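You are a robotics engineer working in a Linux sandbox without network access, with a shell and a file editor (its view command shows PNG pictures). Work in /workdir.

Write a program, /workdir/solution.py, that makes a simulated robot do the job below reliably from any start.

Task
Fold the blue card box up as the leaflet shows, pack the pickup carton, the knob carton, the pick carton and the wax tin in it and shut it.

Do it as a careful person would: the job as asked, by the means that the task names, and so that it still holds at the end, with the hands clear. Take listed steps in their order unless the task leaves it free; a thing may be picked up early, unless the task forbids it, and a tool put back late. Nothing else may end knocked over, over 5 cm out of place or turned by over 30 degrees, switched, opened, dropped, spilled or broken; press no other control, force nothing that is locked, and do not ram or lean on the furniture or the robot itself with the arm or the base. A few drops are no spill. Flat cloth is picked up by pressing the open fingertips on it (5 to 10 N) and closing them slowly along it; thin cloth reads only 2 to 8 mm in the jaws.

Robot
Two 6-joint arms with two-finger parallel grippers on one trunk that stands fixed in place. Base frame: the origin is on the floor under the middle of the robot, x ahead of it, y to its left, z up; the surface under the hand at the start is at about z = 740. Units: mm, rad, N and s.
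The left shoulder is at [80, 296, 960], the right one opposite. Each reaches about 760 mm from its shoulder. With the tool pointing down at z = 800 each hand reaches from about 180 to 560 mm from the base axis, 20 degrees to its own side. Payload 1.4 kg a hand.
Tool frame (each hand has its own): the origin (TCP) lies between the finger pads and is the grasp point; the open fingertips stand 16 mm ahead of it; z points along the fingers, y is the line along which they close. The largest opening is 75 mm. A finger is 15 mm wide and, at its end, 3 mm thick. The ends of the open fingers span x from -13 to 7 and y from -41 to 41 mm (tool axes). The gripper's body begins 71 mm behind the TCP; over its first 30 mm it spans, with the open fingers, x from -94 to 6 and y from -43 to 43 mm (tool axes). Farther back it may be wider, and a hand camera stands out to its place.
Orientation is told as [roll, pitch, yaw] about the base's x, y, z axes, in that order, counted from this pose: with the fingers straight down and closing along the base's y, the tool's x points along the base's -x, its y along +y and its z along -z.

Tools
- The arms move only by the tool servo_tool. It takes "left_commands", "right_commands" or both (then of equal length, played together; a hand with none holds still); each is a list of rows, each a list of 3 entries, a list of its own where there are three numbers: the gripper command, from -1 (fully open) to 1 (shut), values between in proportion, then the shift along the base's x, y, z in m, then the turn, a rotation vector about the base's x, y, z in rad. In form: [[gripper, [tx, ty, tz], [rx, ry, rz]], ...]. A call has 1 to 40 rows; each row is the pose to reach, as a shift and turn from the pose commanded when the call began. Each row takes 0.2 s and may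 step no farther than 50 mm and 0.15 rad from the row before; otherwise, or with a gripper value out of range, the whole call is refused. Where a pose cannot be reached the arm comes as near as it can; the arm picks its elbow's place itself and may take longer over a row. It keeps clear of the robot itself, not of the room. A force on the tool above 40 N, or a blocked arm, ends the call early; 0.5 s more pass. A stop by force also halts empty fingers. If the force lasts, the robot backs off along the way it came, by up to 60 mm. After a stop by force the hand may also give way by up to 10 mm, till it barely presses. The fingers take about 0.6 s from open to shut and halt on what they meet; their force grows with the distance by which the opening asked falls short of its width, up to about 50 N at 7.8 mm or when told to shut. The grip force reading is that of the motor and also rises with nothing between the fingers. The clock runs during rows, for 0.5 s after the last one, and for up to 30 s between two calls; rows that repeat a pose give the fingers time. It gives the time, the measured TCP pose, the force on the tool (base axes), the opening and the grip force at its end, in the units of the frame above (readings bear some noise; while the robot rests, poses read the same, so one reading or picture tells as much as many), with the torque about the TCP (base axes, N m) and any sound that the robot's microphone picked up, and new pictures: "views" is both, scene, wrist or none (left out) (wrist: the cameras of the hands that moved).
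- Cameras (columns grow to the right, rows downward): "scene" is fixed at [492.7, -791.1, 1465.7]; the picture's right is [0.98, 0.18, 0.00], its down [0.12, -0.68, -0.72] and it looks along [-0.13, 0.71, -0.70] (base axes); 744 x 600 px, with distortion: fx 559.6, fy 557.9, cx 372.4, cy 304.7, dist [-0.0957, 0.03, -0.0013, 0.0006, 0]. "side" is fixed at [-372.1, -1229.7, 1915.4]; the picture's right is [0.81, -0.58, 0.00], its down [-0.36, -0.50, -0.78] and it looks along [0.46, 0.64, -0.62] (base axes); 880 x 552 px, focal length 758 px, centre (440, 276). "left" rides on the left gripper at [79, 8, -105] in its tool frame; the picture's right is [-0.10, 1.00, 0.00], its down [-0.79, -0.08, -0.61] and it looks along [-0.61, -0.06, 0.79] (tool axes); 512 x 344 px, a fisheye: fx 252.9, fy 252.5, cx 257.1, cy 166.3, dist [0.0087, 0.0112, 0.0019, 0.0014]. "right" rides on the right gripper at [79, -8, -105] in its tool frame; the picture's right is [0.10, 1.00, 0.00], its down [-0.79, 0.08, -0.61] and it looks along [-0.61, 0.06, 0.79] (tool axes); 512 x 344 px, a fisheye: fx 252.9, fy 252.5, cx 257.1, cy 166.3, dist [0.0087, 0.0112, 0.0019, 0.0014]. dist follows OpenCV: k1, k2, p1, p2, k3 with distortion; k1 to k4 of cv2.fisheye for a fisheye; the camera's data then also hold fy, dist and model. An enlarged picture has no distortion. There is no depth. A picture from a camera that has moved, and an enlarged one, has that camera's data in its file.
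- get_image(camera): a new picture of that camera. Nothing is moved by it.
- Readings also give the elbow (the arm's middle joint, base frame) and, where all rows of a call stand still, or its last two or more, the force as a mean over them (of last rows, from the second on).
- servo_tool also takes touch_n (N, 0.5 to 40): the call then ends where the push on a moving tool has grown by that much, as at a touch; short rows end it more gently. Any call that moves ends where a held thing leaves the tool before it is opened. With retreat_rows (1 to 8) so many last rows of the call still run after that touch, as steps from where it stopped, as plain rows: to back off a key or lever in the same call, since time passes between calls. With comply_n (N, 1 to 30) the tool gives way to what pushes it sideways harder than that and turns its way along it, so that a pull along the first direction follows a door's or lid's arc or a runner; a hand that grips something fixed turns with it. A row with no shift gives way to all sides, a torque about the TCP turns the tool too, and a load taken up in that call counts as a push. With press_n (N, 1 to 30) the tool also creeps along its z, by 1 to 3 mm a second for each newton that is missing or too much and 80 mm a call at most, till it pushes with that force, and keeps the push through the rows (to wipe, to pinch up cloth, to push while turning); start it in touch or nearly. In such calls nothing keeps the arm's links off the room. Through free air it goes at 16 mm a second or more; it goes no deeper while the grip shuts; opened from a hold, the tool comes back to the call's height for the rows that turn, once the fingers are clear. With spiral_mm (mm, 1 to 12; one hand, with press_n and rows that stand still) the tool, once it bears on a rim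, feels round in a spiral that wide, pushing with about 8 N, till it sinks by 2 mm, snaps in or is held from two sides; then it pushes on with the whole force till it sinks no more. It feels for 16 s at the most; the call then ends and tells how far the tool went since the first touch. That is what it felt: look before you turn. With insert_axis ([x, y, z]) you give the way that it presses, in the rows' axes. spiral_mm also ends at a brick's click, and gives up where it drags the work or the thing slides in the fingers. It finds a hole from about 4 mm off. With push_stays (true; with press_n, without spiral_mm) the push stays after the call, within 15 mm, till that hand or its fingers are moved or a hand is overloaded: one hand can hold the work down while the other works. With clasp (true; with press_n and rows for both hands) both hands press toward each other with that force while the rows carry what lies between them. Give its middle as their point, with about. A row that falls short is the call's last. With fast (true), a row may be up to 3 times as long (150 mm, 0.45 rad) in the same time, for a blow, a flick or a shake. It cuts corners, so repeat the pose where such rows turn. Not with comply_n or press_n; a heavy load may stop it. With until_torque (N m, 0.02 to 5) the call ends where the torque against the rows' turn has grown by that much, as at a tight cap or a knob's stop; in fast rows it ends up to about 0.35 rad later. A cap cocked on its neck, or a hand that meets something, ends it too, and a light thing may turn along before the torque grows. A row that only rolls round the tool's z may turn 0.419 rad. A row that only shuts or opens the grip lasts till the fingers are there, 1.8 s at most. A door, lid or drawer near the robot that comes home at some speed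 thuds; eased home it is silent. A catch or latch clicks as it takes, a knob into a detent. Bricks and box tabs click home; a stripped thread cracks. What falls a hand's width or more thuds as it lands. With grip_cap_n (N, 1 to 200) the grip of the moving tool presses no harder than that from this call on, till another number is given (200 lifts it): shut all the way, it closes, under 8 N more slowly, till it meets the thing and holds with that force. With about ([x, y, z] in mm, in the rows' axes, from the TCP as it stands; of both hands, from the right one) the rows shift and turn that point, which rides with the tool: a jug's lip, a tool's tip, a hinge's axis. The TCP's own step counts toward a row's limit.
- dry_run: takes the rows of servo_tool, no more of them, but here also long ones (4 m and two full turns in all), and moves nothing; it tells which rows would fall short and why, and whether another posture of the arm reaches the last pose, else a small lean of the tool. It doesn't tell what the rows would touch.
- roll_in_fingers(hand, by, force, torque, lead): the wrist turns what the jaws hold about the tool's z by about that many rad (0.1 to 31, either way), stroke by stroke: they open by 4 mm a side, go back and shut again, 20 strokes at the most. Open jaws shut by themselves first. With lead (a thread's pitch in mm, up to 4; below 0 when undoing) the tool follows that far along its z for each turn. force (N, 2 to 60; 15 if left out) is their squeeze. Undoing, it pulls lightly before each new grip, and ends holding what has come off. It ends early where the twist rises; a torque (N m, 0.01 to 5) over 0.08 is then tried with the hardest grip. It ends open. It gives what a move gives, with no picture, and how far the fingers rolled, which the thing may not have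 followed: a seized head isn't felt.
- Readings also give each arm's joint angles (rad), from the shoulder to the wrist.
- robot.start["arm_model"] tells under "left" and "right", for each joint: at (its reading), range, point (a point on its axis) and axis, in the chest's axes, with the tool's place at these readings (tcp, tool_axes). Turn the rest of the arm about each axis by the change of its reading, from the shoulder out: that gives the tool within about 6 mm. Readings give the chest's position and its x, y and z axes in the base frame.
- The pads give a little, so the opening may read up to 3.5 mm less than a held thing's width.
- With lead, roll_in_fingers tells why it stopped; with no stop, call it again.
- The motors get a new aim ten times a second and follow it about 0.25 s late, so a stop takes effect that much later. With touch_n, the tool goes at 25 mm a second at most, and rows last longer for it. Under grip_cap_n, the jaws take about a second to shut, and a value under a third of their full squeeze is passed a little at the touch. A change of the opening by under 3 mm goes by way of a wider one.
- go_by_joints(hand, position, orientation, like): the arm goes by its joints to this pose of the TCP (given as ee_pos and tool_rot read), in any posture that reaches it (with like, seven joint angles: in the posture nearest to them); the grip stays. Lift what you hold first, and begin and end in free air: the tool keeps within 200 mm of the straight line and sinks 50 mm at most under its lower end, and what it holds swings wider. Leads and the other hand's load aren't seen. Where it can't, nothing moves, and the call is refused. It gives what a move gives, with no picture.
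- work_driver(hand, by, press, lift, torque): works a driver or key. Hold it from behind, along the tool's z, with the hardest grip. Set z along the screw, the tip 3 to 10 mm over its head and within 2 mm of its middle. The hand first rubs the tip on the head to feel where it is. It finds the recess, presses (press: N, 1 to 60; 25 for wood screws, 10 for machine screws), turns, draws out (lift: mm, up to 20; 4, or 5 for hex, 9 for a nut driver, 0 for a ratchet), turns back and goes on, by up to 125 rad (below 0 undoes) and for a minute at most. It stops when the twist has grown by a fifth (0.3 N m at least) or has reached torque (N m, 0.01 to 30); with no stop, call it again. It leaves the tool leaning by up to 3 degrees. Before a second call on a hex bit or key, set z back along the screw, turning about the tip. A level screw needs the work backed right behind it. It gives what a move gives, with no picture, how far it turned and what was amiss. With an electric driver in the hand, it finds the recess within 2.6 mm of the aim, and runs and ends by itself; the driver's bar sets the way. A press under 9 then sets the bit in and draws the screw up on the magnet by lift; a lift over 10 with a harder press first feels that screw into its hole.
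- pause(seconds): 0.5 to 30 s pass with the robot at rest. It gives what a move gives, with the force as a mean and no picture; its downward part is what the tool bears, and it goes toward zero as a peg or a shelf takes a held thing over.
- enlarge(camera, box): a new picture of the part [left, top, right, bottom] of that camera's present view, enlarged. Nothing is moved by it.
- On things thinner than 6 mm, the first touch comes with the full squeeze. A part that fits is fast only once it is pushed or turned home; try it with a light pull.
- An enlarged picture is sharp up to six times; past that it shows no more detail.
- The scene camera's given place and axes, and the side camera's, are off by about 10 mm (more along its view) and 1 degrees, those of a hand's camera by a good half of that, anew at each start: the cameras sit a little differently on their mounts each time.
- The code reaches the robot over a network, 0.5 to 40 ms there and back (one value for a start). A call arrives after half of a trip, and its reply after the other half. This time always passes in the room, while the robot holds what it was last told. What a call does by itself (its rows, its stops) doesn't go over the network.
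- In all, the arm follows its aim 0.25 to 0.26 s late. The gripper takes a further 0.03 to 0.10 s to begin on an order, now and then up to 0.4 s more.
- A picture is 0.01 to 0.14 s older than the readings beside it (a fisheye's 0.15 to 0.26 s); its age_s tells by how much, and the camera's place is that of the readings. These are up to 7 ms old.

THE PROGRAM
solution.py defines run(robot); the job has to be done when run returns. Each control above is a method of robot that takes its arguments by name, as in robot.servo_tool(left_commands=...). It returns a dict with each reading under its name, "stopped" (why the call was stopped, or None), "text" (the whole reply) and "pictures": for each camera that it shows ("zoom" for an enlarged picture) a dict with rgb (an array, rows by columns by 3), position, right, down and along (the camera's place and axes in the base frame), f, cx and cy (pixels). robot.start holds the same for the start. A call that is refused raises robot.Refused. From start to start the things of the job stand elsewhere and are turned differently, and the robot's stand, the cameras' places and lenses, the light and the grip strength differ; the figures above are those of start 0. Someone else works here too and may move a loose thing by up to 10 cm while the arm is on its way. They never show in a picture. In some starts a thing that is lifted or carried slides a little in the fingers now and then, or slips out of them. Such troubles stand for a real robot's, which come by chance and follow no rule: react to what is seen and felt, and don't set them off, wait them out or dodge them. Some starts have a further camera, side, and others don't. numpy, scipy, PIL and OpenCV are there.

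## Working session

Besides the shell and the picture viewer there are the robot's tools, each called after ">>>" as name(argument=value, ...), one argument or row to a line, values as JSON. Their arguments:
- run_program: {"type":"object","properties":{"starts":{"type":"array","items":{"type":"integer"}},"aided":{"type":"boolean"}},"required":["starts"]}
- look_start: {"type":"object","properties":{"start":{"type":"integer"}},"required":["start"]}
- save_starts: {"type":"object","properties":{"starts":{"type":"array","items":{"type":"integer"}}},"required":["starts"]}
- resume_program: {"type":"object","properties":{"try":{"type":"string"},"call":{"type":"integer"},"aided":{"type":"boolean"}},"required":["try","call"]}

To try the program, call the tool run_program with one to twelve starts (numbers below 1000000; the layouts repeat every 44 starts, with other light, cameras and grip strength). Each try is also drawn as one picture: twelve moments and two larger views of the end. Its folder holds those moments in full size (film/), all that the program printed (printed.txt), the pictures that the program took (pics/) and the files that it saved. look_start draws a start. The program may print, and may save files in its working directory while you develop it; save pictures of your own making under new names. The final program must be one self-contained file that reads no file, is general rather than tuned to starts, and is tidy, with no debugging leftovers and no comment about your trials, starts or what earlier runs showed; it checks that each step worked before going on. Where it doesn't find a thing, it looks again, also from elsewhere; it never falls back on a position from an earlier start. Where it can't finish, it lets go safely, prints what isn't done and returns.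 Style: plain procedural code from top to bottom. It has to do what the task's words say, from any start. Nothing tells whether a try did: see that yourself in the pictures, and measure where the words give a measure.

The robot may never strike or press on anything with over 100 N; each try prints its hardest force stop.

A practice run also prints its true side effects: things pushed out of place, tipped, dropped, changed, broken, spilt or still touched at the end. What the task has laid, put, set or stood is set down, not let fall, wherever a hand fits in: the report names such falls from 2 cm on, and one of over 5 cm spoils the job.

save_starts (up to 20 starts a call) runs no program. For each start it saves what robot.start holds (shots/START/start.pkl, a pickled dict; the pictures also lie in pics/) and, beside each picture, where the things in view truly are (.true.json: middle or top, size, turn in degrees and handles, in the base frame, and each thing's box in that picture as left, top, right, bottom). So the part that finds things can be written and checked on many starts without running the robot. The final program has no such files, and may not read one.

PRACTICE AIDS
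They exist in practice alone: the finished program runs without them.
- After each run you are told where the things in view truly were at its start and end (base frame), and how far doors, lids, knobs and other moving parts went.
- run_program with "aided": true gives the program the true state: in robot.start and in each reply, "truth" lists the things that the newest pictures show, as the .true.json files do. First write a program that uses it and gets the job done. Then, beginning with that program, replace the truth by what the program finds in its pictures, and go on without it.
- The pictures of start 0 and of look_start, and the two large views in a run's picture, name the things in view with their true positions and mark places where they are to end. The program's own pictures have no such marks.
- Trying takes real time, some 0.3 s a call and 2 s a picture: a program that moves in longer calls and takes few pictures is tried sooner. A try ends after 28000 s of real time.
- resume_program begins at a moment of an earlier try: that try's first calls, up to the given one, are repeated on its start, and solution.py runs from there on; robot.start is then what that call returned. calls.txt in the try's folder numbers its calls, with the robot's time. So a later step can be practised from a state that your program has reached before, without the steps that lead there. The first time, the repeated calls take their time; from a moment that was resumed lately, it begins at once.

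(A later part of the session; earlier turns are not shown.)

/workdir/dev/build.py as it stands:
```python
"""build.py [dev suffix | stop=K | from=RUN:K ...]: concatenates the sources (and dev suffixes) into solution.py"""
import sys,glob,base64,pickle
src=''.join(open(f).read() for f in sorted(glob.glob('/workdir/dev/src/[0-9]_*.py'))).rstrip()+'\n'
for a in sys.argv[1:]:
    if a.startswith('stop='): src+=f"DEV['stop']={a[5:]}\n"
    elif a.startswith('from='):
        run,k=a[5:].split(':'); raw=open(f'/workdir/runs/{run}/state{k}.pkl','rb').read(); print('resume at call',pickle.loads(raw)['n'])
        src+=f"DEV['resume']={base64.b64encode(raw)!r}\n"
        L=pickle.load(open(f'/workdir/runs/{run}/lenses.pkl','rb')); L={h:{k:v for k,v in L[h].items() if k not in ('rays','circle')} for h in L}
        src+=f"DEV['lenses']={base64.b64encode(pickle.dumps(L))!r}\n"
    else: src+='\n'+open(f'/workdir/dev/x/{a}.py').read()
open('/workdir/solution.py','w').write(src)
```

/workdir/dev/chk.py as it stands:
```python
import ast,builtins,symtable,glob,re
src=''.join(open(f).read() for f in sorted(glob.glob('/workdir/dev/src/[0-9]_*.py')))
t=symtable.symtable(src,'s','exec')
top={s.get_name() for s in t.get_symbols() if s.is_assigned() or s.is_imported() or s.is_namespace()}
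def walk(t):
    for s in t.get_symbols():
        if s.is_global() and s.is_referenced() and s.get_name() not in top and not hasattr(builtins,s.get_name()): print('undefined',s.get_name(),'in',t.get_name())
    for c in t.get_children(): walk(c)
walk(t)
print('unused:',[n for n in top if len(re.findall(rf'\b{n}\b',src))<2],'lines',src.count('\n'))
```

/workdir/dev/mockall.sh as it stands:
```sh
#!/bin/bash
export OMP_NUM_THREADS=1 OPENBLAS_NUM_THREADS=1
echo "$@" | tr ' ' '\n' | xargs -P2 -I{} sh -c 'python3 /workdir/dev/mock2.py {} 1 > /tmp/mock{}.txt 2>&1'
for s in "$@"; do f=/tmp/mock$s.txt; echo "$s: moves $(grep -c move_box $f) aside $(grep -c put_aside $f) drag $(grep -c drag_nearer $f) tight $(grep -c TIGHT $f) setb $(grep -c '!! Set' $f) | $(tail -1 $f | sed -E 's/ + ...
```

```bash
cd /workdir/dev; for s in 10 8; do sed 's/np.float64(\([-0-9]*\)[.0-9e-]*)/\1/g; s/hand: //; s/  */ /g' ../runs/102_start$s/log.txt | awk '/== 7/{p=1} p' | grep -v "crease\|hold_down\|ok 0/0" | cut -c1-150; echo; done; (python3 build.py log; python3 chk.py; ./mockall.sh 0 13 18 3) 2>&1 | tail -12
```

```text
 498 993 == 7 packing cpu 165
 498 993 pack pickup carton
 498 993 pick_up pickup carton {left, yaw: 0, roll: 0, pitch: -12, ahead: -0, aside: 0, width: 46}
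 500 997 look#78l ok 19/29 367(+6) -63(+10) 9(-1)
 500 997 item pickup carton 0.96 [523. 133. 2.] [521. 118. 753. 2.]
 506 1004 put_down {left, yaw: 0, roll: 0, pitch: -12, ahead: -0, aside: 0, width: 46} . 3
 508 1009 look#79l ok 56/59 366(+5) -61(+12) 10(+0)
 516 1018 look#80l ok 49/51 366(+4) -60(+13) 10(+0)
 516 1018 item pickup carton 0.89 [373. -67. 102.] [366. -64. 756. -80.]
 516 1018 pack knob carton
 516 1018 pick_up knob carton {left, yaw: 0, roll: 0, pitch: -12, ahead: -0, aside: 0, width: 36}
 518 1023 look#81l ok 27/37 366(+4) -60(+13) 10(+0)
 518 1023 item knob carton 0.97 [420. 175. 15.] [ 418. 163. 752. -166.]
 525 1031 put_down {left, yaw: 0, roll: 0, pitch: -12, ahead: -0, aside: 0, width: 36} . 3
 527 1037 look#82l ok 56/60 366(+4) -60(+13) 11(+1) BE-=96
 535 1046 look#83l ok 69/74 367(+3) -60(+12) 11(+2)
 535 1046 item knob carton 0.74 [427. -44. 103.] [423. -50. 755. 100.]
 535 1046 pack pick carton
 535 1046 pick_up pick carton {left, yaw: 0, roll: 0, pitch: 0, ahead: -2, aside: 0, width: 38}
 537 1052 look#84l ok 57/78 367(+3) -60(+12) 10(+1)
 537 1052 item pick carton 0.96 [289. 175. 15.] [ 288. 168. 749. -166.]
 544 1060 put_down {left, yaw: 0, roll: 0, pitch: 0, ahead: -2, aside: 0, width: 38} . 3
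 546 1062 look#85l ok 150/170 368(+4) -61(+11) 10(+1)
 554 1071 look#86l ok 130/164 368(+4) -61(+11) 10(+1)
 554 1071 item pick carton 0.97 [312. -41. 9.] [ 305. -51. 752. -171.]
 554 1071 pack wax tin
 554 1071 put_aside wax tin
 554 1071 plan_aside -> P(14 {left, yaw: 350, roll: 0, pitch: 12, ahead: -3, aside: 0, width: 47} None) [288. 184. -75.] 0s
 554 1071 pick_up wax tin {left, yaw: 350, roll: 0, pitch: 12, ahead: -3, aside: 0, width: 47}
 556 1075 look#87l ok 38/40 368(+4) -61(+11) 10(+1)
 556 1075 item wax tin 0.00 None [196. 181. 749. 152.]
 556 1075 sight wax tin
 558 1077 look#88l ok 35/55 368(+4) -62(+10) 10(+1)
 558 1077 item wax tin 0.98 [195. 188. 45.] [196. 181. 749. 152.]
 566 1087 put_down {left, yaw: 350, roll: 0, pitch: 12, ahead: -3, aside: 0, width: 47} . 0
 575 1100 item wax tin 0.95 [287. 184. 29.] [288. 177. 749. 73.]
 575 1100 pick_up wax tin {left, yaw: 320, roll: 0, pitch: 0, ahead: -2, aside: 0, width: 46}
 577 1105 look#91l ok 64/89 368(+4) -62(+10) 10(+1)
 577 1105 item wax tin 0.93 [290. 184. 32.] [288. 177. 749. 73.]
 582 1112 put_down {left, yaw: 320, roll: 0, pitch: 0, ahead: -2, aside: 0, width: 46} . 3
 584 1120 look#92l ok 41/61 368(+4) -62(+10) 10(+1)
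 591 1128 look#93l BAD 18/97 368(+4) -62(+10) 10(+1) BE-=97/86
 591 1128 look#94l ok 61/83 368(+4) -62(+10) 10(+1) BW=12?/15 BE-=84/86 W-=102/98
 591 1128 item wax tin 0.93 [ 319. -102. -7.] [ 316. -109. 752. -87.]
 591 1128 == 8 shutting cpu 172
 593 1133 look#95r ok 103/117 369(+5) -62(+10) 11(+2) BW=12/15
 593 1133 lower_lid
 593 1133 choose_place -> 0 (369 -62 11) 0s
 593 1133 make_room -> P(10 None None) 0s
 596 1145 look#96l ok 81/101 369(+5) -62(+10) 11(+2)
 600 1151 look#97r ok 151/164 369(+5) -64(+8) 11(+2)
 609 1171 take_lid_over
 611 1173 look#98l ok 73/93 370(+6) -65(+7) 11(+2) BW=90 LID=67/66 BE-=85/90
 618 1186 tuck_flap (370 -65 11)
 633 1210 look#99l ok 71/84 371(+6) -63(+6) 11(+2) BW=92 LID=89/94 FL=66?/86

 911 1561 == 7 packing cpu 122
 911 1561 pack pickup carton
 911 1561 put_aside pickup carton
 911 1561 plan_aside -> P(13 {left, yaw: 340, roll: 0, pitch: -42, ahead: -21, aside: -8, width: 55} None) [496. 300. -15.] 0s
 911 1561 pick_up pickup carton {left, yaw: 340, roll: 0, pitch: -42, ahead: -21, aside: -8, width: 55}
 911 1561 sight pickup carton
 913 1565 look#118l ok 12/15 373(-8) -69(-12) 9(-2)
 913 1565 item pickup carton 0.85 [651. 103. 20.] [ 653. 119. 753. -153.]
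 921 1575 !! Setback the fingers did not close on the pickup carton
 921 1575 back_off
 927 1581 pack pickup carton
 929 1584 look#119r ok 198/209 370(-11) -65(-8) 9(-2)
 929 1584 put_aside pickup carton
 929 1584 plan_aside -> P(17 {left, yaw: 350, roll: 0, pitch: -42, ahead: -21, aside: -4, width: 50} None) [496. 300. -15.] 0s
 929 1584 pick_up pickup carton {left, yaw: 350, roll: 0, pitch: -42, ahead: -21, aside: -4, width: 50}
 929 1584 sight pickup carton
 931 1587 look#120l ok 0/6 370(-11) -65(-8) 9(-2)
 931 1587 item pickup carton 0.86 [722. 153. 25.] [ 720. 169. 753. -153.]
 931 1587 !! Setback the pickup carton has been moved
 931 1587 back_off
 935 1591 pack pickup carton
 937 1594 look#121r ok 135/144 370(-11) -66(-9) 9(-2)
 937 1594 put_aside pickup carton
 937 1594 plan_aside -> P(7 {left, yaw: 340, roll: 0, pitch: -52, ahead: -20, aside: -8, width: 55} None) [516. 316. -15.] 1s
 937 1594 pick_up pickup carton {left, yaw: 340, roll: 0, pitch: -52, ahead: -20, aside: -8, width: 55}
 937 1594 sight pickup carton
 939 1597 look#122l ok 0/5 370(-11) -66(-9) 9(-2)
 939 1597 item pickup carton 0.85 [729. 153. 20.] [ 720. 169. 753. -153.]
 947 1607 put_down {left, yaw: 340, roll: 0, pitch: -52, ahead: -20, aside: -8, width: 55} . 0
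 955 1618 sight pickup carton
 957 1621 look#123l ok 19/20 370(-11) -64(-7) 9(-2)
 957 1621 item pickup carton 0.92 [518. 316. -7.] [512. 330. 753. 176.]
 958 1624 pick_up pickup carton {left, yaw: 0, roll: 0, pitch: -12, ahead: -0, aside: 0, width: 46}
 960 1626 item pickup carton 0.93 [517. 320. -4.] [512. 330. 753. 176.]
 967 1634 put_down {left, yaw: 0, roll: 0, pitch: -12, ahead: -0, aside: 0, width: 46} . 3
 969 1638 look#125l ok 54/65 369(-12) -62(-5) 9(-2)
 977 1647 look#126l ok 46/57 369(-12) -61(-4) 9(-2)
 977 1647 item pickup carton 0.94 [376. -63. 98.] [385. -49. 756. 100.]
 977 1647 pack knob carton
 977 1647 pick_up knob carton {left, yaw: 0, roll: 0, pitch: -21, ahead: 0, aside: 0, width: 36}
 979 1653 item knob carton 0.95 [538. 215. 38.] [536. 224. 752. 38.]
 984 1660 put_down {left, yaw: 0, roll: 0, pitch: -21, ahead: 0, aside: 0, width: 36} . 3
 986 1666 look#128l ok 52/58 369(-12) -62(-5) 9(-2)
 994 1674 look#129l ok 71/83 369(-12) -62(-5) 9(-2)
 994 1674 item knob carton 0.92 [428. -46. 100.] [438. -33. 755. -78.]
 994 1674 pack pick carton
 994 1674 pick_up pick carton {left, yaw: 180, roll: 0, pitch: 0, ahead: -2, aside: 3, width: 38}
 996 1678 item pick carton 0.81 [367. 230. 110.] [364. 236. 749. -68.]
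1003 1686 put_down {left, yaw: 180, roll: 0, pitch: 0, ahead: -2, aside: 3, width: 38} . 3
1005 1690 look#131l ok 123/141 369(-12) -62(-5) 9(-2)
1013 1699 look#132l ok 116/146 369(-12) -63(-6) 9(-2)
1013 1699 item pick carton 0.95 [317. -40. 7.] [324. -38. 752. 10.]
1013 1699 pack wax tin
1013 1699 put_aside wax tin
1013 1699 plan_aside -> P(14 {left, yaw: 0, roll: 0, pitch: -42, ahead: -10, aside: 0, width: 46} None) [544. 272. -45.] 0s
1013 1699 pick_up wax tin {left, yaw: 0, roll: 0, pitch: -42, ahead: -10, aside: 0, width: 46}
1013 1699 sight wax tin
1015 1704 item wax tin 0.87 [651. 260. 26.] [642. 273. 749. 25.]
1023 1714 put_down {left, yaw: 0, roll: 0, pitch: -42, ahead: -10, aside: 0, width: 46} . 0
1031 1726 sight wax tin
1033 1730 look#134l ok 19/21 369(-12) -63(-6) 9(-2)
1033 1730 item wax tin 0.91 [538. 273. 39.] [534. 286. 749. -51.]
1033 1730 pick_up wax tin {left, yaw: 40, roll: 0, pitch: 0, ahead: -2, aside: 0, width: 46}
1035 1737 item wax tin 0.94 [535. 277. 30.] [534. 286. 749. -51.]
1040 1743 put_down {left, yaw: 40, roll: 0, pitch: 0, ahead: -2, aside: 0, width: 46} . 3
1043 1756 look#136l ok 55/84 369(-12) -63(-6) 9(-2)
1051 1765 look#137l ok 57/86 370(-11) -63(-6) 9(-2) BE-=94/90
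1051 1765 item wax tin 0.94 [ 317. -100. 37.] [335. -97. 752. 59.]
1051 1765 == 8 shutting cpu 129
1051 1765 lower_lid
1051 1765 choose_place -> 0 (370 -63 9) 0s
1051 1765 make_room -> P(13 None None) 0s
1054 1777 look#138l ok 75/87 370(-11) -63(-6) 9(-2) BE-=94/90
1058 1782 look#139r ok 152/169 371(-10) -65(-8) 10(-1) BE-=94/90
1067 1803 take_lid_over
1069 1805 look#140l ok 78/103 374(-7) -68(-11) 9(-2) BW=90 LID=67/67 BE-=94/90
1076 1818 tuck_flap (374 -68 9)
1091 1843 look#141l ok 83/93 378(-4) -69(-12) 9(-2) BW=90 LID=91?/95 FL=68?/85
1093 1848 look#142r ok 111/138 376(-6) -69(-12) 9(-2) BW=87 LID=96/95 FL=66?/85 BE-=94/90

unused: ['run'] lines 2601
0: moves 2 aside 1 drag 0 tight 1 setb 0 |  460 860 DONE cpu 25
13: moves 5 aside 2 drag 0 tight 1 setb 0 |  506 970 DONE cpu 46
18: moves 4 aside 2 drag 0 tight 2 setb 0 |  494 933 DONE cpu 49
3: moves 5 aside 2 drag 0 tight 1 setb 0 |  505 963 DONE cpu 50
```

View /workdir/runs/102_start10/film.png

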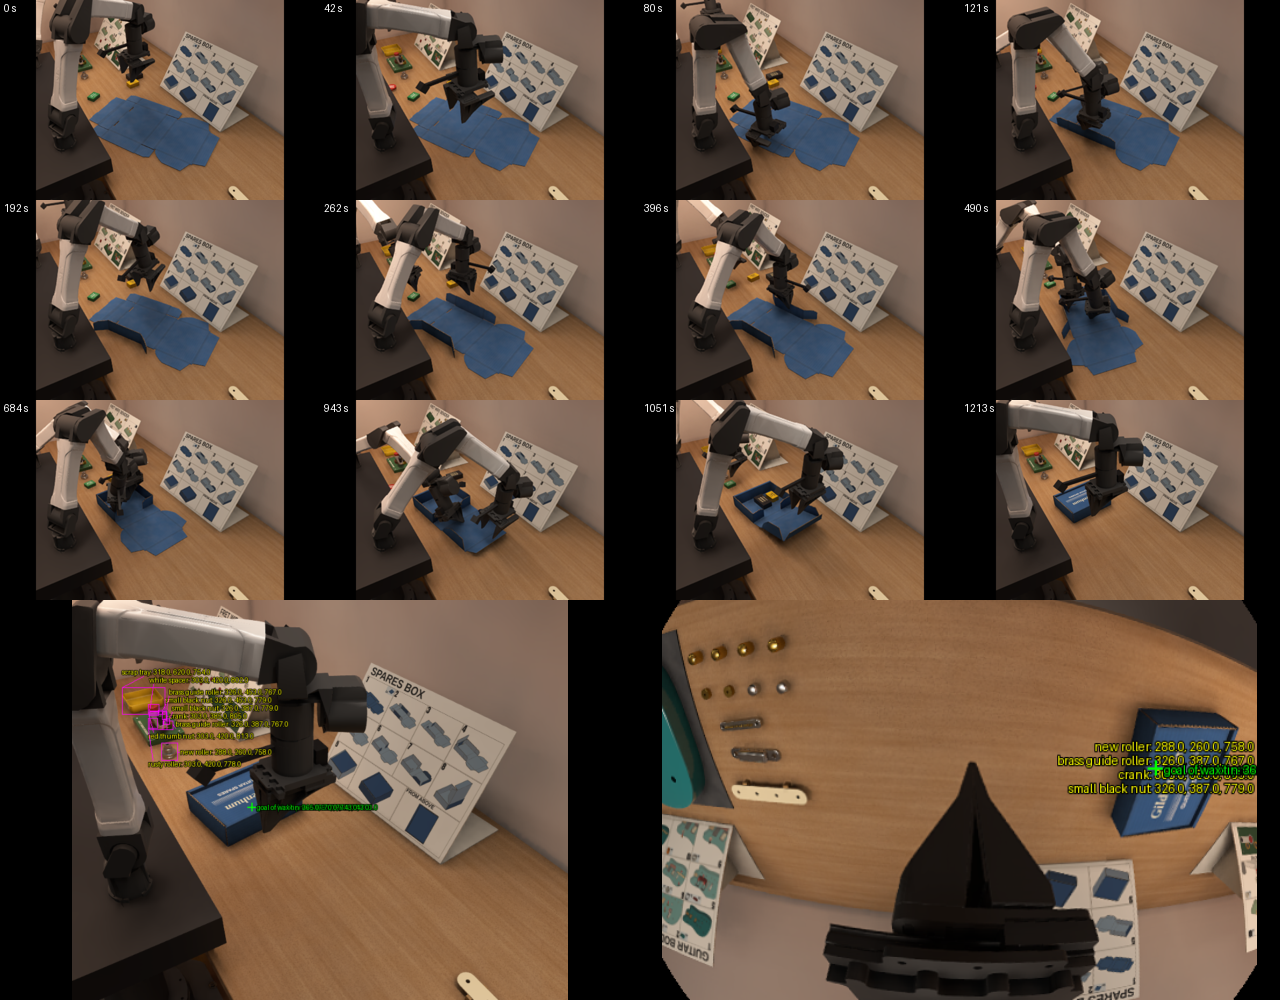

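>>> run_program(
  starts=[3,5,12,15],
  aided=true,
)

```text
start 3: the program ran to its end; ended at 1321 s after 737 calls; force stops 0; side effects: none; picture: runs/103_start3/film.png
truly, at the start (base frame, mm): blue card box middle [419.0, -141.0, 741.0], turned -172.0 degrees; pickup carton middle [705.0, 116.0, 753.0], turned 42.0 degrees; blue card box inside top [419.0, -143.0, 743.0], turned -172.0 degrees; knob carton middle [550.0, 100.0, 752.0], turned -147.0 degrees; pick carton middle [442.0, 144.0, 749.0], turned -76.0 degrees; wax tin middle [535.0, 191.0, 749.0], turned 53.0 degrees; red thumb nut middle [453.0, 470.0, 813.0], turned -90.0 degrees; white spacer middle [453.0, 470.0, 802.0], turned -93.0 degrees; blue card box right side middle [292.0, -160.0, 741.0], turned to -0.0 degrees (shut 90.0, open 0.0); crank middle [453.0, 435.0, 805.0], turned -90.0 degrees; blue card box right front ear middle [277.0, -53.0, 741.0], turned to -0.0 degrees (shut 90.0, open 0.0); rusty roller middle [453.0, 470.0, 778.0], turned -90.0 degrees; blue card box right back ear middle [308.0, -266.0, 741.0], turned to 0.0 degrees (shut 90.0, open 0.0); small black nut middle [476.0, 503.0, 779.0], turned -90.0 degrees; blue card box front wall middle [403.0, -34.0, 741.0], turned to -0.0 degrees (shut 90.0, open 0.0); brass guide roller middle [476.0, 503.0, 767.0], turned -90.0 degrees
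truly, at the end (base frame, mm): blue card box middle [376.0, -52.0, 741.0], turned -172.0 degrees; pickup carton middle [377.0, -49.0, 756.0], turned -80.0 degrees; blue card box inside top [376.0, -54.0, 743.0], turned -172.0 degrees; knob carton middle [433.0, -37.0, 755.0], turned 99.0 degrees; pick carton middle [317.0, -31.0, 752.0], turned 7.0 degrees; wax tin middle [327.0, -91.0, 752.0], turned 9.0 degrees; red thumb nut middle [453.0, 470.0, 813.0], turned -90.0 degrees; crank middle [453.0, 435.0, 805.0], turned -90.0 degrees; white spacer middle [453.0, 470.0, 802.0], turned -93.0 degrees; rusty roller middle [453.0, 470.0, 778.0], turned -90.0 degrees; brass guide roller middle [476.0, 437.0, 767.0], turned -90.0 degrees; new roller middle [438.0, 310.0, 758.0], turned -70.0 degrees; gold dome knob middle [373.0, -609.0, 749.0], turned -90.0 degrees; blue card box right back ear middle [316.0, -139.0, 768.0], turned to 90.9 degrees (shut 90.0, open 0.0); tailpiece nut middle [433.0, -609.0, 747.0], turned -90.0 degrees; gold dome knob middle [373.0, -661.0, 749.0], turned -90.0 degrees
truly, parts that move: blue card box right side turns from 90 (shut) to 0 (open) degrees: -0 at the start, -0 to 158.9 on the way, 90.8 at the end; blue card box right front ear turns from 90 (shut) to 0 (open) degrees: -0 at the start, -63.6 to 158.5 on the way, 89.6 at the end; blue card box right back ear turns from 90 (shut) to 0 (open) degrees: 0 at the start, -63.8 to 172 on the way, 90.9 at the end; blue card box front wall turns from 90 (shut) to 0 (open) degrees: -0 at the start, -0.2 to 90.5 on the way, 89.5 at the end; blue card box right lid wing turns from 90 (shut) to 0 (open) degrees: 0 at the start, 0 to 170.2 on the way, 98 at the end; blue card box lid flap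 turns from 90 (shut) to 0 (open) degrees: -0 at the start, -0 to 113.9 on the way, 85.2 at the end; blue card box lid turns from 90 (shut) to 0 (open) degrees: -0 at the start, -0.7 to 94.6 on the way, 94.6 at the end; blue card box back wall turns from 90 (shut) to 0 (open) degrees: -0 at the start, -0.7 to 90.5 on the way, 87.9 at the end
reached 9

start 5: the program ran to its end; ended at 1191 s after 647 calls; force stops 0; side effects: none; picture: runs/103_start5/film.png
truly, at the start (base frame, mm): blue card box middle [376.0, -138.0, 741.0], turned -155.0 degrees; pickup carton middle [516.0, 97.0, 753.0], turned 101.0 degrees; blue card box inside top [377.0, -140.0, 743.0], turned -155.0 degrees; knob carton middle [239.0, 124.0, 752.0], turned -170.0 degrees; pick carton middle [431.0, 266.0, 749.0], turned 63.0 degrees; wax tin middle [332.0, 144.0, 749.0], turned 94.0 degrees; blue card box front wall middle [329.0, -40.0, 741.0], turned to -0.0 degrees (shut 90.0, open 0.0); blue card box wall top middle [317.0, -13.0, 741.0], turned to 0.0 degrees (shut 90.0, open 0.0); new roller middle [338.0, 310.0, 758.0], turned -70.0 degrees; blue card box inner wall middle [304.0, 13.0, 741.0], turned to 0.0 degrees (shut 90.0, open 0.0); blue card box right front ear middle [214.0, -96.0, 741.0], turned to -0.0 degrees (shut 90.0, open 0.0); blue card box right side middle [260.0, -193.0, 741.0], turned to 0.0 degrees (shut 90.0, open 0.0); blue card box left front ear middle [446.0, 14.0, 741.0], turned to -0.0 degrees (shut 90.0, open 0.0); blue card box left side middle [492.0, -84.0, 741.0], turned to -0.0 degrees (shut 90.0, open 0.0); crank middle [353.0, 435.0, 805.0], turned -90.0 degrees; blue card box back wall middle [422.0, -236.0,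 741.0], turned to 0.0 degrees (shut 90.0, open 0.0)
truly, at the end (base frame, mm): blue card box middle [357.0, -54.0, 741.0], turned -170.0 degrees; pickup carton middle [361.0, -47.0, 756.0], turned 100.0 degrees; blue card box inside top [358.0, -56.0, 743.0], turned -170.0 degrees; knob carton middle [416.0, -37.0, 755.0], turned -81.0 degrees; pick carton middle [298.0, -33.0, 752.0], turned 9.0 degrees; wax tin middle [310.0, -92.0, 752.0], turned 104.0 degrees; red thumb nut middle [353.0, 470.0, 813.0], turned -90.0 degrees; crank middle [353.0, 435.0, 805.0], turned -90.0 degrees; white spacer middle [353.0, 470.0, 802.0], turned -93.0 degrees; small black nut middle [376.0, 437.0, 779.0], turned -90.0 degrees; rusty roller middle [353.0, 470.0, 778.0], turned -90.0 degrees; brass guide roller middle [376.0, 437.0, 767.0], turned -90.0 degrees; brass guide roller middle [376.0, 503.0, 767.0], turned -90.0 degrees; new roller middle [338.0, 310.0, 758.0], turned -70.0 degrees; gold dome knob middle [273.0, -609.0, 749.0], turned -90.0 degrees; tailpiece nut middle [333.0, -609.0, 747.0], turned -90.0 degrees
truly, parts that move: blue card box front wall turns from 90 (shut) to 0 (open) degrees: -0 at the start, -0.1 to 90.6 on the way, 89.5 at the end; blue card box wall top turns from 90 (shut) to 0 (open) degrees: 0 at the start, -0.6 to 97.3 on the way, 81.6 at the end; blue card box inner wall turns from 90 (shut) to 0 (open) degrees: 0 at the start, 0 to 100.4 on the way, 97.5 at the end; blue card box right front ear turns from 90 (shut) to 0 (open) degrees: -0 at the start, -71.8 to 161 on the way, 89.6 at the end; blue card box right side turns from 90 (shut) to 0 (open) degrees: 0 at the start, 0 to 159 on the way, 90.6 at the end; blue card box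 left front ear turns from 90 (shut) to 0 (open) degrees: -0 at the start, -27.9 to 149.3 on the way, 89.6 at the end; blue card box left side turns from 90 (shut) to 0 (open) degrees: -0 at the start, -0 to 146.9 on the way, 89.7 at the end; blue card box back wall turns from 90 (shut) to 0 (open) degrees: 0 at the start, -0.9 to 90.5 on the way, 87.8 at the end
reached 9

start 12: the program ran to its end; ended at 1172 s after 664 calls; force stops 0; side effects: none; picture: runs/103_start12/film.png
truly, at the start (base frame, mm): blue card box middle [479.0, -218.0, 741.0], turned 146.0 degrees; pickup carton middle [616.0, 215.0, 753.0], turned -28.0 degrees; blue card box inside top [478.0, -220.0, 743.0], turned 146.0 degrees; knob carton middle [375.0, 111.0, 752.0], turned -160.0 degrees; pick carton middle [504.0, 228.0, 749.0], turned -96.0 degrees; wax tin middle [279.0, 5.0, 749.0], turned 94.0 degrees; blue card box right side middle [373.0, -147.0, 741.0], turned to -0.0 degrees (shut 90.0, open 0.0); new roller middle [388.0, 310.0, 758.0], turned -70.0 degrees; blue card box right back ear middle [313.0, -236.0, 741.0], turned to 0.0 degrees (shut 90.0, open 0.0); blue card box right front ear middle [433.0, -58.0, 741.0], turned to -0.0 degrees (shut 90.0, open 0.0); crank middle [403.0, 435.0, 805.0], turned -90.0 degrees; blue card box back wall middle [419.0, -308.0, 741.0], turned to -0.0 degrees (shut 90.0, open 0.0); blue card box right lid wing middle [262.0, -331.0, 741.0], turned to 0.0 degrees (shut 90.0, open 0.0); blue card box front wall middle [540.0, -128.0, 741.0], turned to -0.0 degrees (shut 90.0, open 0.0); small black nut middle [426.0, 437.0, 779.0], turned -90.0 degrees; blue card box wall top middle [556.0, -104.0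, 741.0], turned to 0.0 degrees (shut 90.0, open 0.0)
truly, at the end (base frame, mm): blue card box middle [387.0, -68.0, 741.0], turned -172.0 degrees; pickup carton middle [395.0, -79.0, 756.0], turned -80.0 degrees; blue card box inside top [387.0, -70.0, 743.0], turned -172.0 degrees; knob carton middle [446.0, -47.0, 755.0], turned 97.0 degrees; pick carton middle [330.0, -45.0, 752.0], turned -173.0 degrees; wax tin middle [336.0, -107.0, 752.0], turned 78.0 degrees; red thumb nut middle [403.0, 470.0, 813.0], turned -90.0 degrees; crank middle [403.0, 435.0, 805.0], turned -90.0 degrees; white spacer middle [403.0, 470.0, 802.0], turned -93.0 degrees; small black nut middle [426.0, 437.0, 779.0], turned -90.0 degrees; rusty roller middle [403.0, 470.0, 778.0], turned -90.0 degrees; brass guide roller middle [426.0, 437.0, 767.0], turned -90.0 degrees; small black nut middle [426.0, 503.0, 779.0], turned -90.0 degrees; new roller middle [388.0, 310.0, 758.0], turned -70.0 degrees; brass guide roller middle [426.0, 503.0, 767.0], turned -90.0 degrees; gold dome knob middle [323.0, -609.0, 749.0], turned -90.0 degrees
truly, parts that move: blue card box right side turns from 90 (shut) to 0 (open) degrees: -0 at the start, -0 to 147 on the way, 89.6 at the end; blue card box right back ear turns from 90 (shut) to 0 (open) degrees: 0 at the start, -24.8 to 163.4 on the way, 89.5 at the end; blue card box right front ear turns from 90 (shut) to 0 (open) degrees: -0 at the start, -24.5 to 159.7 on the way, 89.6 at the end; blue card box back wall turns from 90 (shut) to 0 (open) degrees: -0 at the start, -2.7 to 90.5 on the way, 88.1 at the end; blue card box right lid wing turns from 90 (shut) to 0 (open) degrees: 0 at the start, 0 to 159.1 on the way, 91 at the end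; blue card box front wall turns from 90 (shut) to 0 (open) degrees: -0 at the start, -0.3 to 90.5 on the way, 89.5 at the end; blue card box wall top turns from 90 (shut) to 0 (open) degrees: 0 at the start, -0.7 to 97.2 on the way, 84.9 at the end; blue card box lid flap turns from 90 (shut) to 0 (open) degrees: -0 at the start, -0 to 124.2 on the way, 85.6 at the end
reached 9

start 15: the program ran to its end; ended at 549 s after 305 calls; force stops 0; side effects: none; picture: runs/103_start15/film.png
truly, at the start (base frame, mm): blue card box middle [378.0, -160.0, 741.0], turned 176.0 degrees; pickup carton middle [444.0, 135.0, 753.0], turned 142.0 degrees; blue card box inside top [378.0, -161.0, 743.0], turned 176.0 degrees; knob carton middle [446.0, 265.0, 752.0], turned 173.0 degrees; pick carton middle [280.0, 202.0, 749.0], turned 124.0 degrees; wax tin middle [232.0, 46.0, 749.0], turned 109.0 degrees; blue card box right side middle [250.0, -151.0, 741.0], turned to -0.0 degrees (shut 90.0, open 0.0); blue card box front wall middle [385.0, -52.0, 741.0], turned to -0.0 degrees (shut 90.0, open 0.0); blue card box right front ear middle [257.0, -44.0, 741.0], turned to -0.0 degrees (shut 90.0, open 0.0); blue card box wall top middle [387.0, -22.0, 741.0], turned to 0.0 degrees (shut 90.0, open 0.0); blue card box inner wall middle [389.0, 7.0, 741.0], turned to 0.0 degrees (shut 90.0, open 0.0); blue card box back wall middle [370.0, -268.0, 741.0], turned to -0.0 degrees (shut 90.0, open 0.0); blue card box right back ear middle [242.0, -258.0, 741.0], turned to 0.0 degrees (shut 90.0, open 0.0); blue card box left side middle [506.0, -169.0, 741.0], turned to -0.0 degrees (shut 90.0, open 0.0); blue card box left front ear middle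 [513.0, -61.0, 741.0], turned to -0.0 degrees (shut 90.0, open 0.0); new roller middle [338.0, 310.0, 758.0], turned -70.0 degrees
truly, at the end (base frame, mm): blue card box middle [388.0, -134.0, 742.0], turned 172.0 degrees; pickup carton middle [444.0, 135.0, 753.0], turned 142.0 degrees; blue card box inside top [387.0, -135.0, 743.0], turned 172.0 degrees; knob carton middle [446.0, 265.0, 752.0], turned 173.0 degrees; pick carton middle [280.0, 202.0, 749.0], turned 124.0 degrees; wax tin middle [232.0, 46.0, 749.0], turned 109.0 degrees; blue card box wall top middle [399.0, -56.0, 795.0], turned to 77.6 degrees (shut 90.0, open 0.0); blue card box inner wall middle [398.0, -60.0, 770.0], turned to 101.5 degrees (shut 90.0, open 0.0); blue card box front wall middle [399.0, -53.0, 768.0], turned to 89.6 degrees (shut 90.0, open 0.0); blue card box right front ear middle [328.0, -46.0, 767.0], turned to 89.6 degrees (shut 90.0, open 0.0); blue card box left front ear middle [470.0, -66.0, 768.0], turned to 89.6 degrees (shut 90.0, open 0.0); blue card box back wall middle [373.0, -241.0, 742.0], turned to -0.0 degrees (shut 90.0, open 0.0); blue card box right back ear middle [258.0, -220.0, 768.0], turned to -31.6 degrees (shut 90.0, open 0.0); blue card box lid middle [358.0, -343.0, 741.0], turned to 0.0 degrees (shut 90.0, open 0.0); blue card box left back ear middle [483.0, -254.0, 768.0], turned to -19.0 degrees (shut 90.0, open 0.0); blue card box right side middle [288.0, -119.0, 768.0], turned to 91.3 degrees (shut 90.0, open 0.0)
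truly, parts that move: blue card box right side turns from 90 (shut) to 0 (open) degrees: -0 at the start, -0 to 158.3 on the way, 91.3 at the end; blue card box front wall turns from 90 (shut) to 0 (open) degrees: -0 at the start, -0.2 to 90.8 on the way, 89.6 at the end; blue card box right front ear turns from 90 (shut) to 0 (open) degrees: -0 at the start, -61.9 to 161.7 on the way, 89.6 at the end; blue card box wall top turns from 90 (shut) to 0 (open) degrees: 0 at the start, -0.6 to 97.2 on the way, 77.6 at the end; blue card box inner wall turns from 90 (shut) to 0 (open) degrees: 0 at the start, 0 to 110.1 on the way, 101.5 at the end; blue card box back wall turns from 90 (shut) to 0 (open) degrees: -0 at the start, -0.7 to 0.2 on the way, -0 at the end; blue card box right back ear turns from 90 (shut) to 0 (open) degrees: 0 at the start, -62.1 to 0 on the way, -31.6 at the end; blue card box left side turns from 90 (shut) to 0 (open) degrees: -0 at the start, -0 to 152.1 on the way, 90 at the end
FAILED in 3 out of reach
```

```bash
cd /workdir/runs; for d in 103_*; do echo $d; grep -E "==|!!|STOP|BAD|would meet|put_aside|turn_item|Trace" $d/log.txt | grep -v "held thing left" | sed 's/  */ /g' | cut -c1-140; done
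```

```text
103_start12
 0 0 == 0 finding the things cpu 0
 27 58 == 1 the side walls cpu 7
 68 142 look#18r BAD 3/78 466(-68) -213(+8) -33(-17) S-=92?/18 FE-=-20?/0 BE-=-20?/0
 70 146 look#19r BAD 2/94 466(-68) -213(+8) -33(-17) S-=92?/18 FE-=-20?/0 BE-=-20?/0
 100 193 look#25r BAD 4/78 524(-65) -215(-8) -15(-16) S-=92?/19 FE-=-20?/0 BE-=-20?/0
 207 368 == 2 the front ears cpu 40
 207 368 put_aside wax tin .
 291 524 == 3 the front wall cpu 53
 353 629 == 4 the back ears cpu 54
 386 694 == 5 the wings and the flap cpu 59
 458 834 look#74r BAD 0/30 371(-12) -63(+3) 8(+2) W-=17?/18
 523 947 == 6 the back wall cpu 76
 538 979 == 7 packing cpu 76
 559 1010 !! Setback the knob carton has been moved
 605 1076 look#98l BAD 0/19 372(-14) -66(+5) 9(+1) WT=90/85 IW=90/94
 620 1095 == 8 shutting cpu 79
103_start15
 0 0 == 0 finding the things cpu 0
 27 56 == 1 the side walls cpu 7
 154 294 == 2 the front ears cpu 46
 224 427 == 3 the front wall cpu 54
 288 531 !! Setback out of reach
 293 536 !! Setback out of reach
 297 540 !! Setback out of reach
 301 544 !! Setback out of reach
 305 549 !! Setback out of reach
103_start3
 0 0 == 0 finding the things cpu 0
 27 58 == 1 the side walls cpu 7
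 202 368 == 2 the front ears cpu 42
 268 501 == 3 the front wall cpu 52
 343 622 == 4 the back ears cpu 57
 390 717 == 5 the wings and the flap cpu 64
 564 1023 == 6 the back wall cpu 84
 592 1078 == 7 packing cpu 87
 592 1078 put_aside pickup carton
 592 1078 turn_item pickup carton
 690 1232 == 8 shutting cpu 92
103_start5
 0 0 == 0 finding the things cpu 0
 27 60 == 1 the side walls cpu 7
 130 246 == 2 the front ears cpu 20
 197 401 == 3 the front wall cpu 53
 261 506 == 4 the back ears cpu 54
 305 602 == 5 the wings and the flap cpu 63
 441 859 == 6 the back wall cpu 80
 456 891 == 7 packing cpu 81
 460 900 !! Setback the pickup carton has been moved
 466 908 put_aside pickup carton
 506 962 put_aside knob carton
 508 966 !! Setback the knob carton has been moved
 518 982 !! Setback the knob carton has been moved
 525 992 put_aside knob carton
 598 1097 == 8 shutting cpu 87
```

```bash
cd /workdir/dev; cat > l2.sh <<'E'
#!/bin/bash
# l2.sh RUN from to
sed 's/np.float64(\([-0-9]*\)[.0-9e-]*)/\1/g; s/hand: //; s/  */ /g' /workdir/runs/$1/log.txt | awk -v a=$2 -v b=$3 '$1>=a && $1<=b' | grep -v "crease\|ok 0/0\|choose_place -> 0" | cut -c1-160
E
chmod +x l2.sh; ./l2.sh 103_start15 224 305; ./l2.sh 103_start12 28 140
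```

```text
 224 427 look#40l ok 104/127 375(-9) -124(-3) -8(-0) S+=82/78 BE+=-2/-19 S-=84/84 FE-=91/90
 224 427 == 3 the front wall cpu 54
 224 427 roll_front
 224 427 make_room -> P(12 {left, pitch: -6} (0, -50)) 0s
 224 427 seat +
 227 439 look#41r ok 83/86 376(-8) -124(-3) -8(-0) BE+=-2/-19
 231 445 seat -
 234 455 look#42l ok 94/101 376(-8) -124(-3) -8(-0) S+=91/90
 237 459 hold_down right 0 -50 . 14
 240 469 look#43r ok 86/87 376(-8) -122(-1) -8(-0) BE+=-2/-19 S-=92/92
 245 478 look#44l ok 97/112 376(-10) -123(-3) -9(-1) BE+=-2/-19
 262 498 STOP stopped in row 5 (left hand): the held thing left the tool; the commanded pose is now the measured one
 276 517 squeeze_front -> True 0s
 278 520 press_front 0
 280 521 look#45l ok 42/67 380(-8) -124(+7) -9(-1) WT=80/76 BE+=-2/-19
 288 531 press_front 45
 288 531 !! Setback out of reach
 288 531 back_off
 293 536 press_front 45
 293 536 !! Setback out of reach
 293 536 back_off
 297 540 press_front 45
 297 540 !! Setback out of reach
 297 540 back_off
 301 544 press_front 45
 301 544 !! Setback out of reach
 301 544 back_off
 305 549 press_front 45
 305 549 !! Setback out of reach
 29 74 look#13r ok 46/46 468(-11) -215(+3) -33(+1)
 44 93 look#14r ok 37/37 466(-11) -213(+4) -33(+1) S-=20?/17
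 46 100 look#15r ok 120/120 467(-10) -213(+4) -33(+1) S-=17/17
 46 100 bend side- 157 (375 -120 2)
 46 100 make_room -> P(8 {right, flip: 1, along: -45, pitch: -12} (-60, 165)) 4s
 46 100 hold_down left -60 165 . 18
 48 109 look#16l ok 69/71 466(-11) -213(+4) -33(+1)
 54 121 look#17r ok 51/53 466(-11) -213(+4) -33(+1)
 64 132 overbend 5 calls 7N true 23
 68 142 look#18r BAD 3/78 466(-68) -213(+8) -33(-17) S-=92?/18 FE-=-20?/0 BE-=-20?/0
 70 146 look#19r BAD 2/94 466(-68) -213(+8) -33(-17) S-=92?/18 FE-=-20?/0 BE-=-20?/0
 72 150 look#20r ok 69/88 524(-10) -215(+6) -16(+0) S-=92?/18 FE-=-20?/0 BE-=-20?/0
 74 153 look#21r ok 105/115 525(-9) -217(+4) -16(+0) S-=37?/18 FE-=-20?/0 BE-=-20?/0
 76 157 look#22l ok 66/78 524(-10) -216(+5) -15(+1) S-=21/18 FE-=-0/0 BE-=-20?/0
 76 157 bend side- 157 (375 -120 2)
 76 157 make_room -> P(8 {right, flip: 1, along: -45, pitch: -12} (-60, 165)) 2s
 76 157 hold_down left -60 165 . 18
 78 163 look#23l ok 71/84 524(-10) -215(+6) -15(+1) BE-=-20?/0
 82 168 look#24r ok 48/48 524(-11) -215(+6) -15(+1) BE-=3?/0
 96 183 overbend 9 calls 13N true 20
 100 193 look#25r BAD 4/78 524(-65) -215(-8) -15(-16) S-=92?/19 FE-=-20?/0 BE-=-20?/0
 102 197 look#26l ok 97/100 575(-14) -202(+5) 1(+0) S-=20/19 FE-=1/0 BE-=-0/0
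 102 197 bend side- 157 (375 -120 2)
 102 197 make_room -> P(8 {right, flip: 1, along: -45, pitch: 0} (-60, 165)) 2s
 102 197 hold_down left -60 165 . 18
 104 203 look#27l ok 53/55 577(-12) -200(+7) 2(+1)
 110 211 look#28r ok 38/38 579(-10) -199(+8) 2(+1)
 124 225 overbend 9 calls 14N true 144
 128 235 look#29r ok 81/116 583(-16) -196(+6) 4(-0) S-=91/86 FE-=-20?/-9 BE-=-2/-9
 128 235 fold side+ 86 157 164 (375 -120 2)
 128 235 choose_place -> 1 (420 -145 -8) 3s
 128 235 move_box (420 -145 -8)
 131 245 look#30r ok 75/92 583(-16) -196(+6) 4(-0) S-=90/86 FE-=-20?/-9 BE-=-2/-9
 139 256 look#31r ok 79/89 420(-14) -144(+8) -9(+0) FE-=-20?/-9 BE-=-2/-9
 139 256 make_room -> P(19 {right, flip: 1, along: 0, pitch: 3} None) 4s
 139 256 lift side+ right {right, flip: 1, along: 0, pitch: 3}
```

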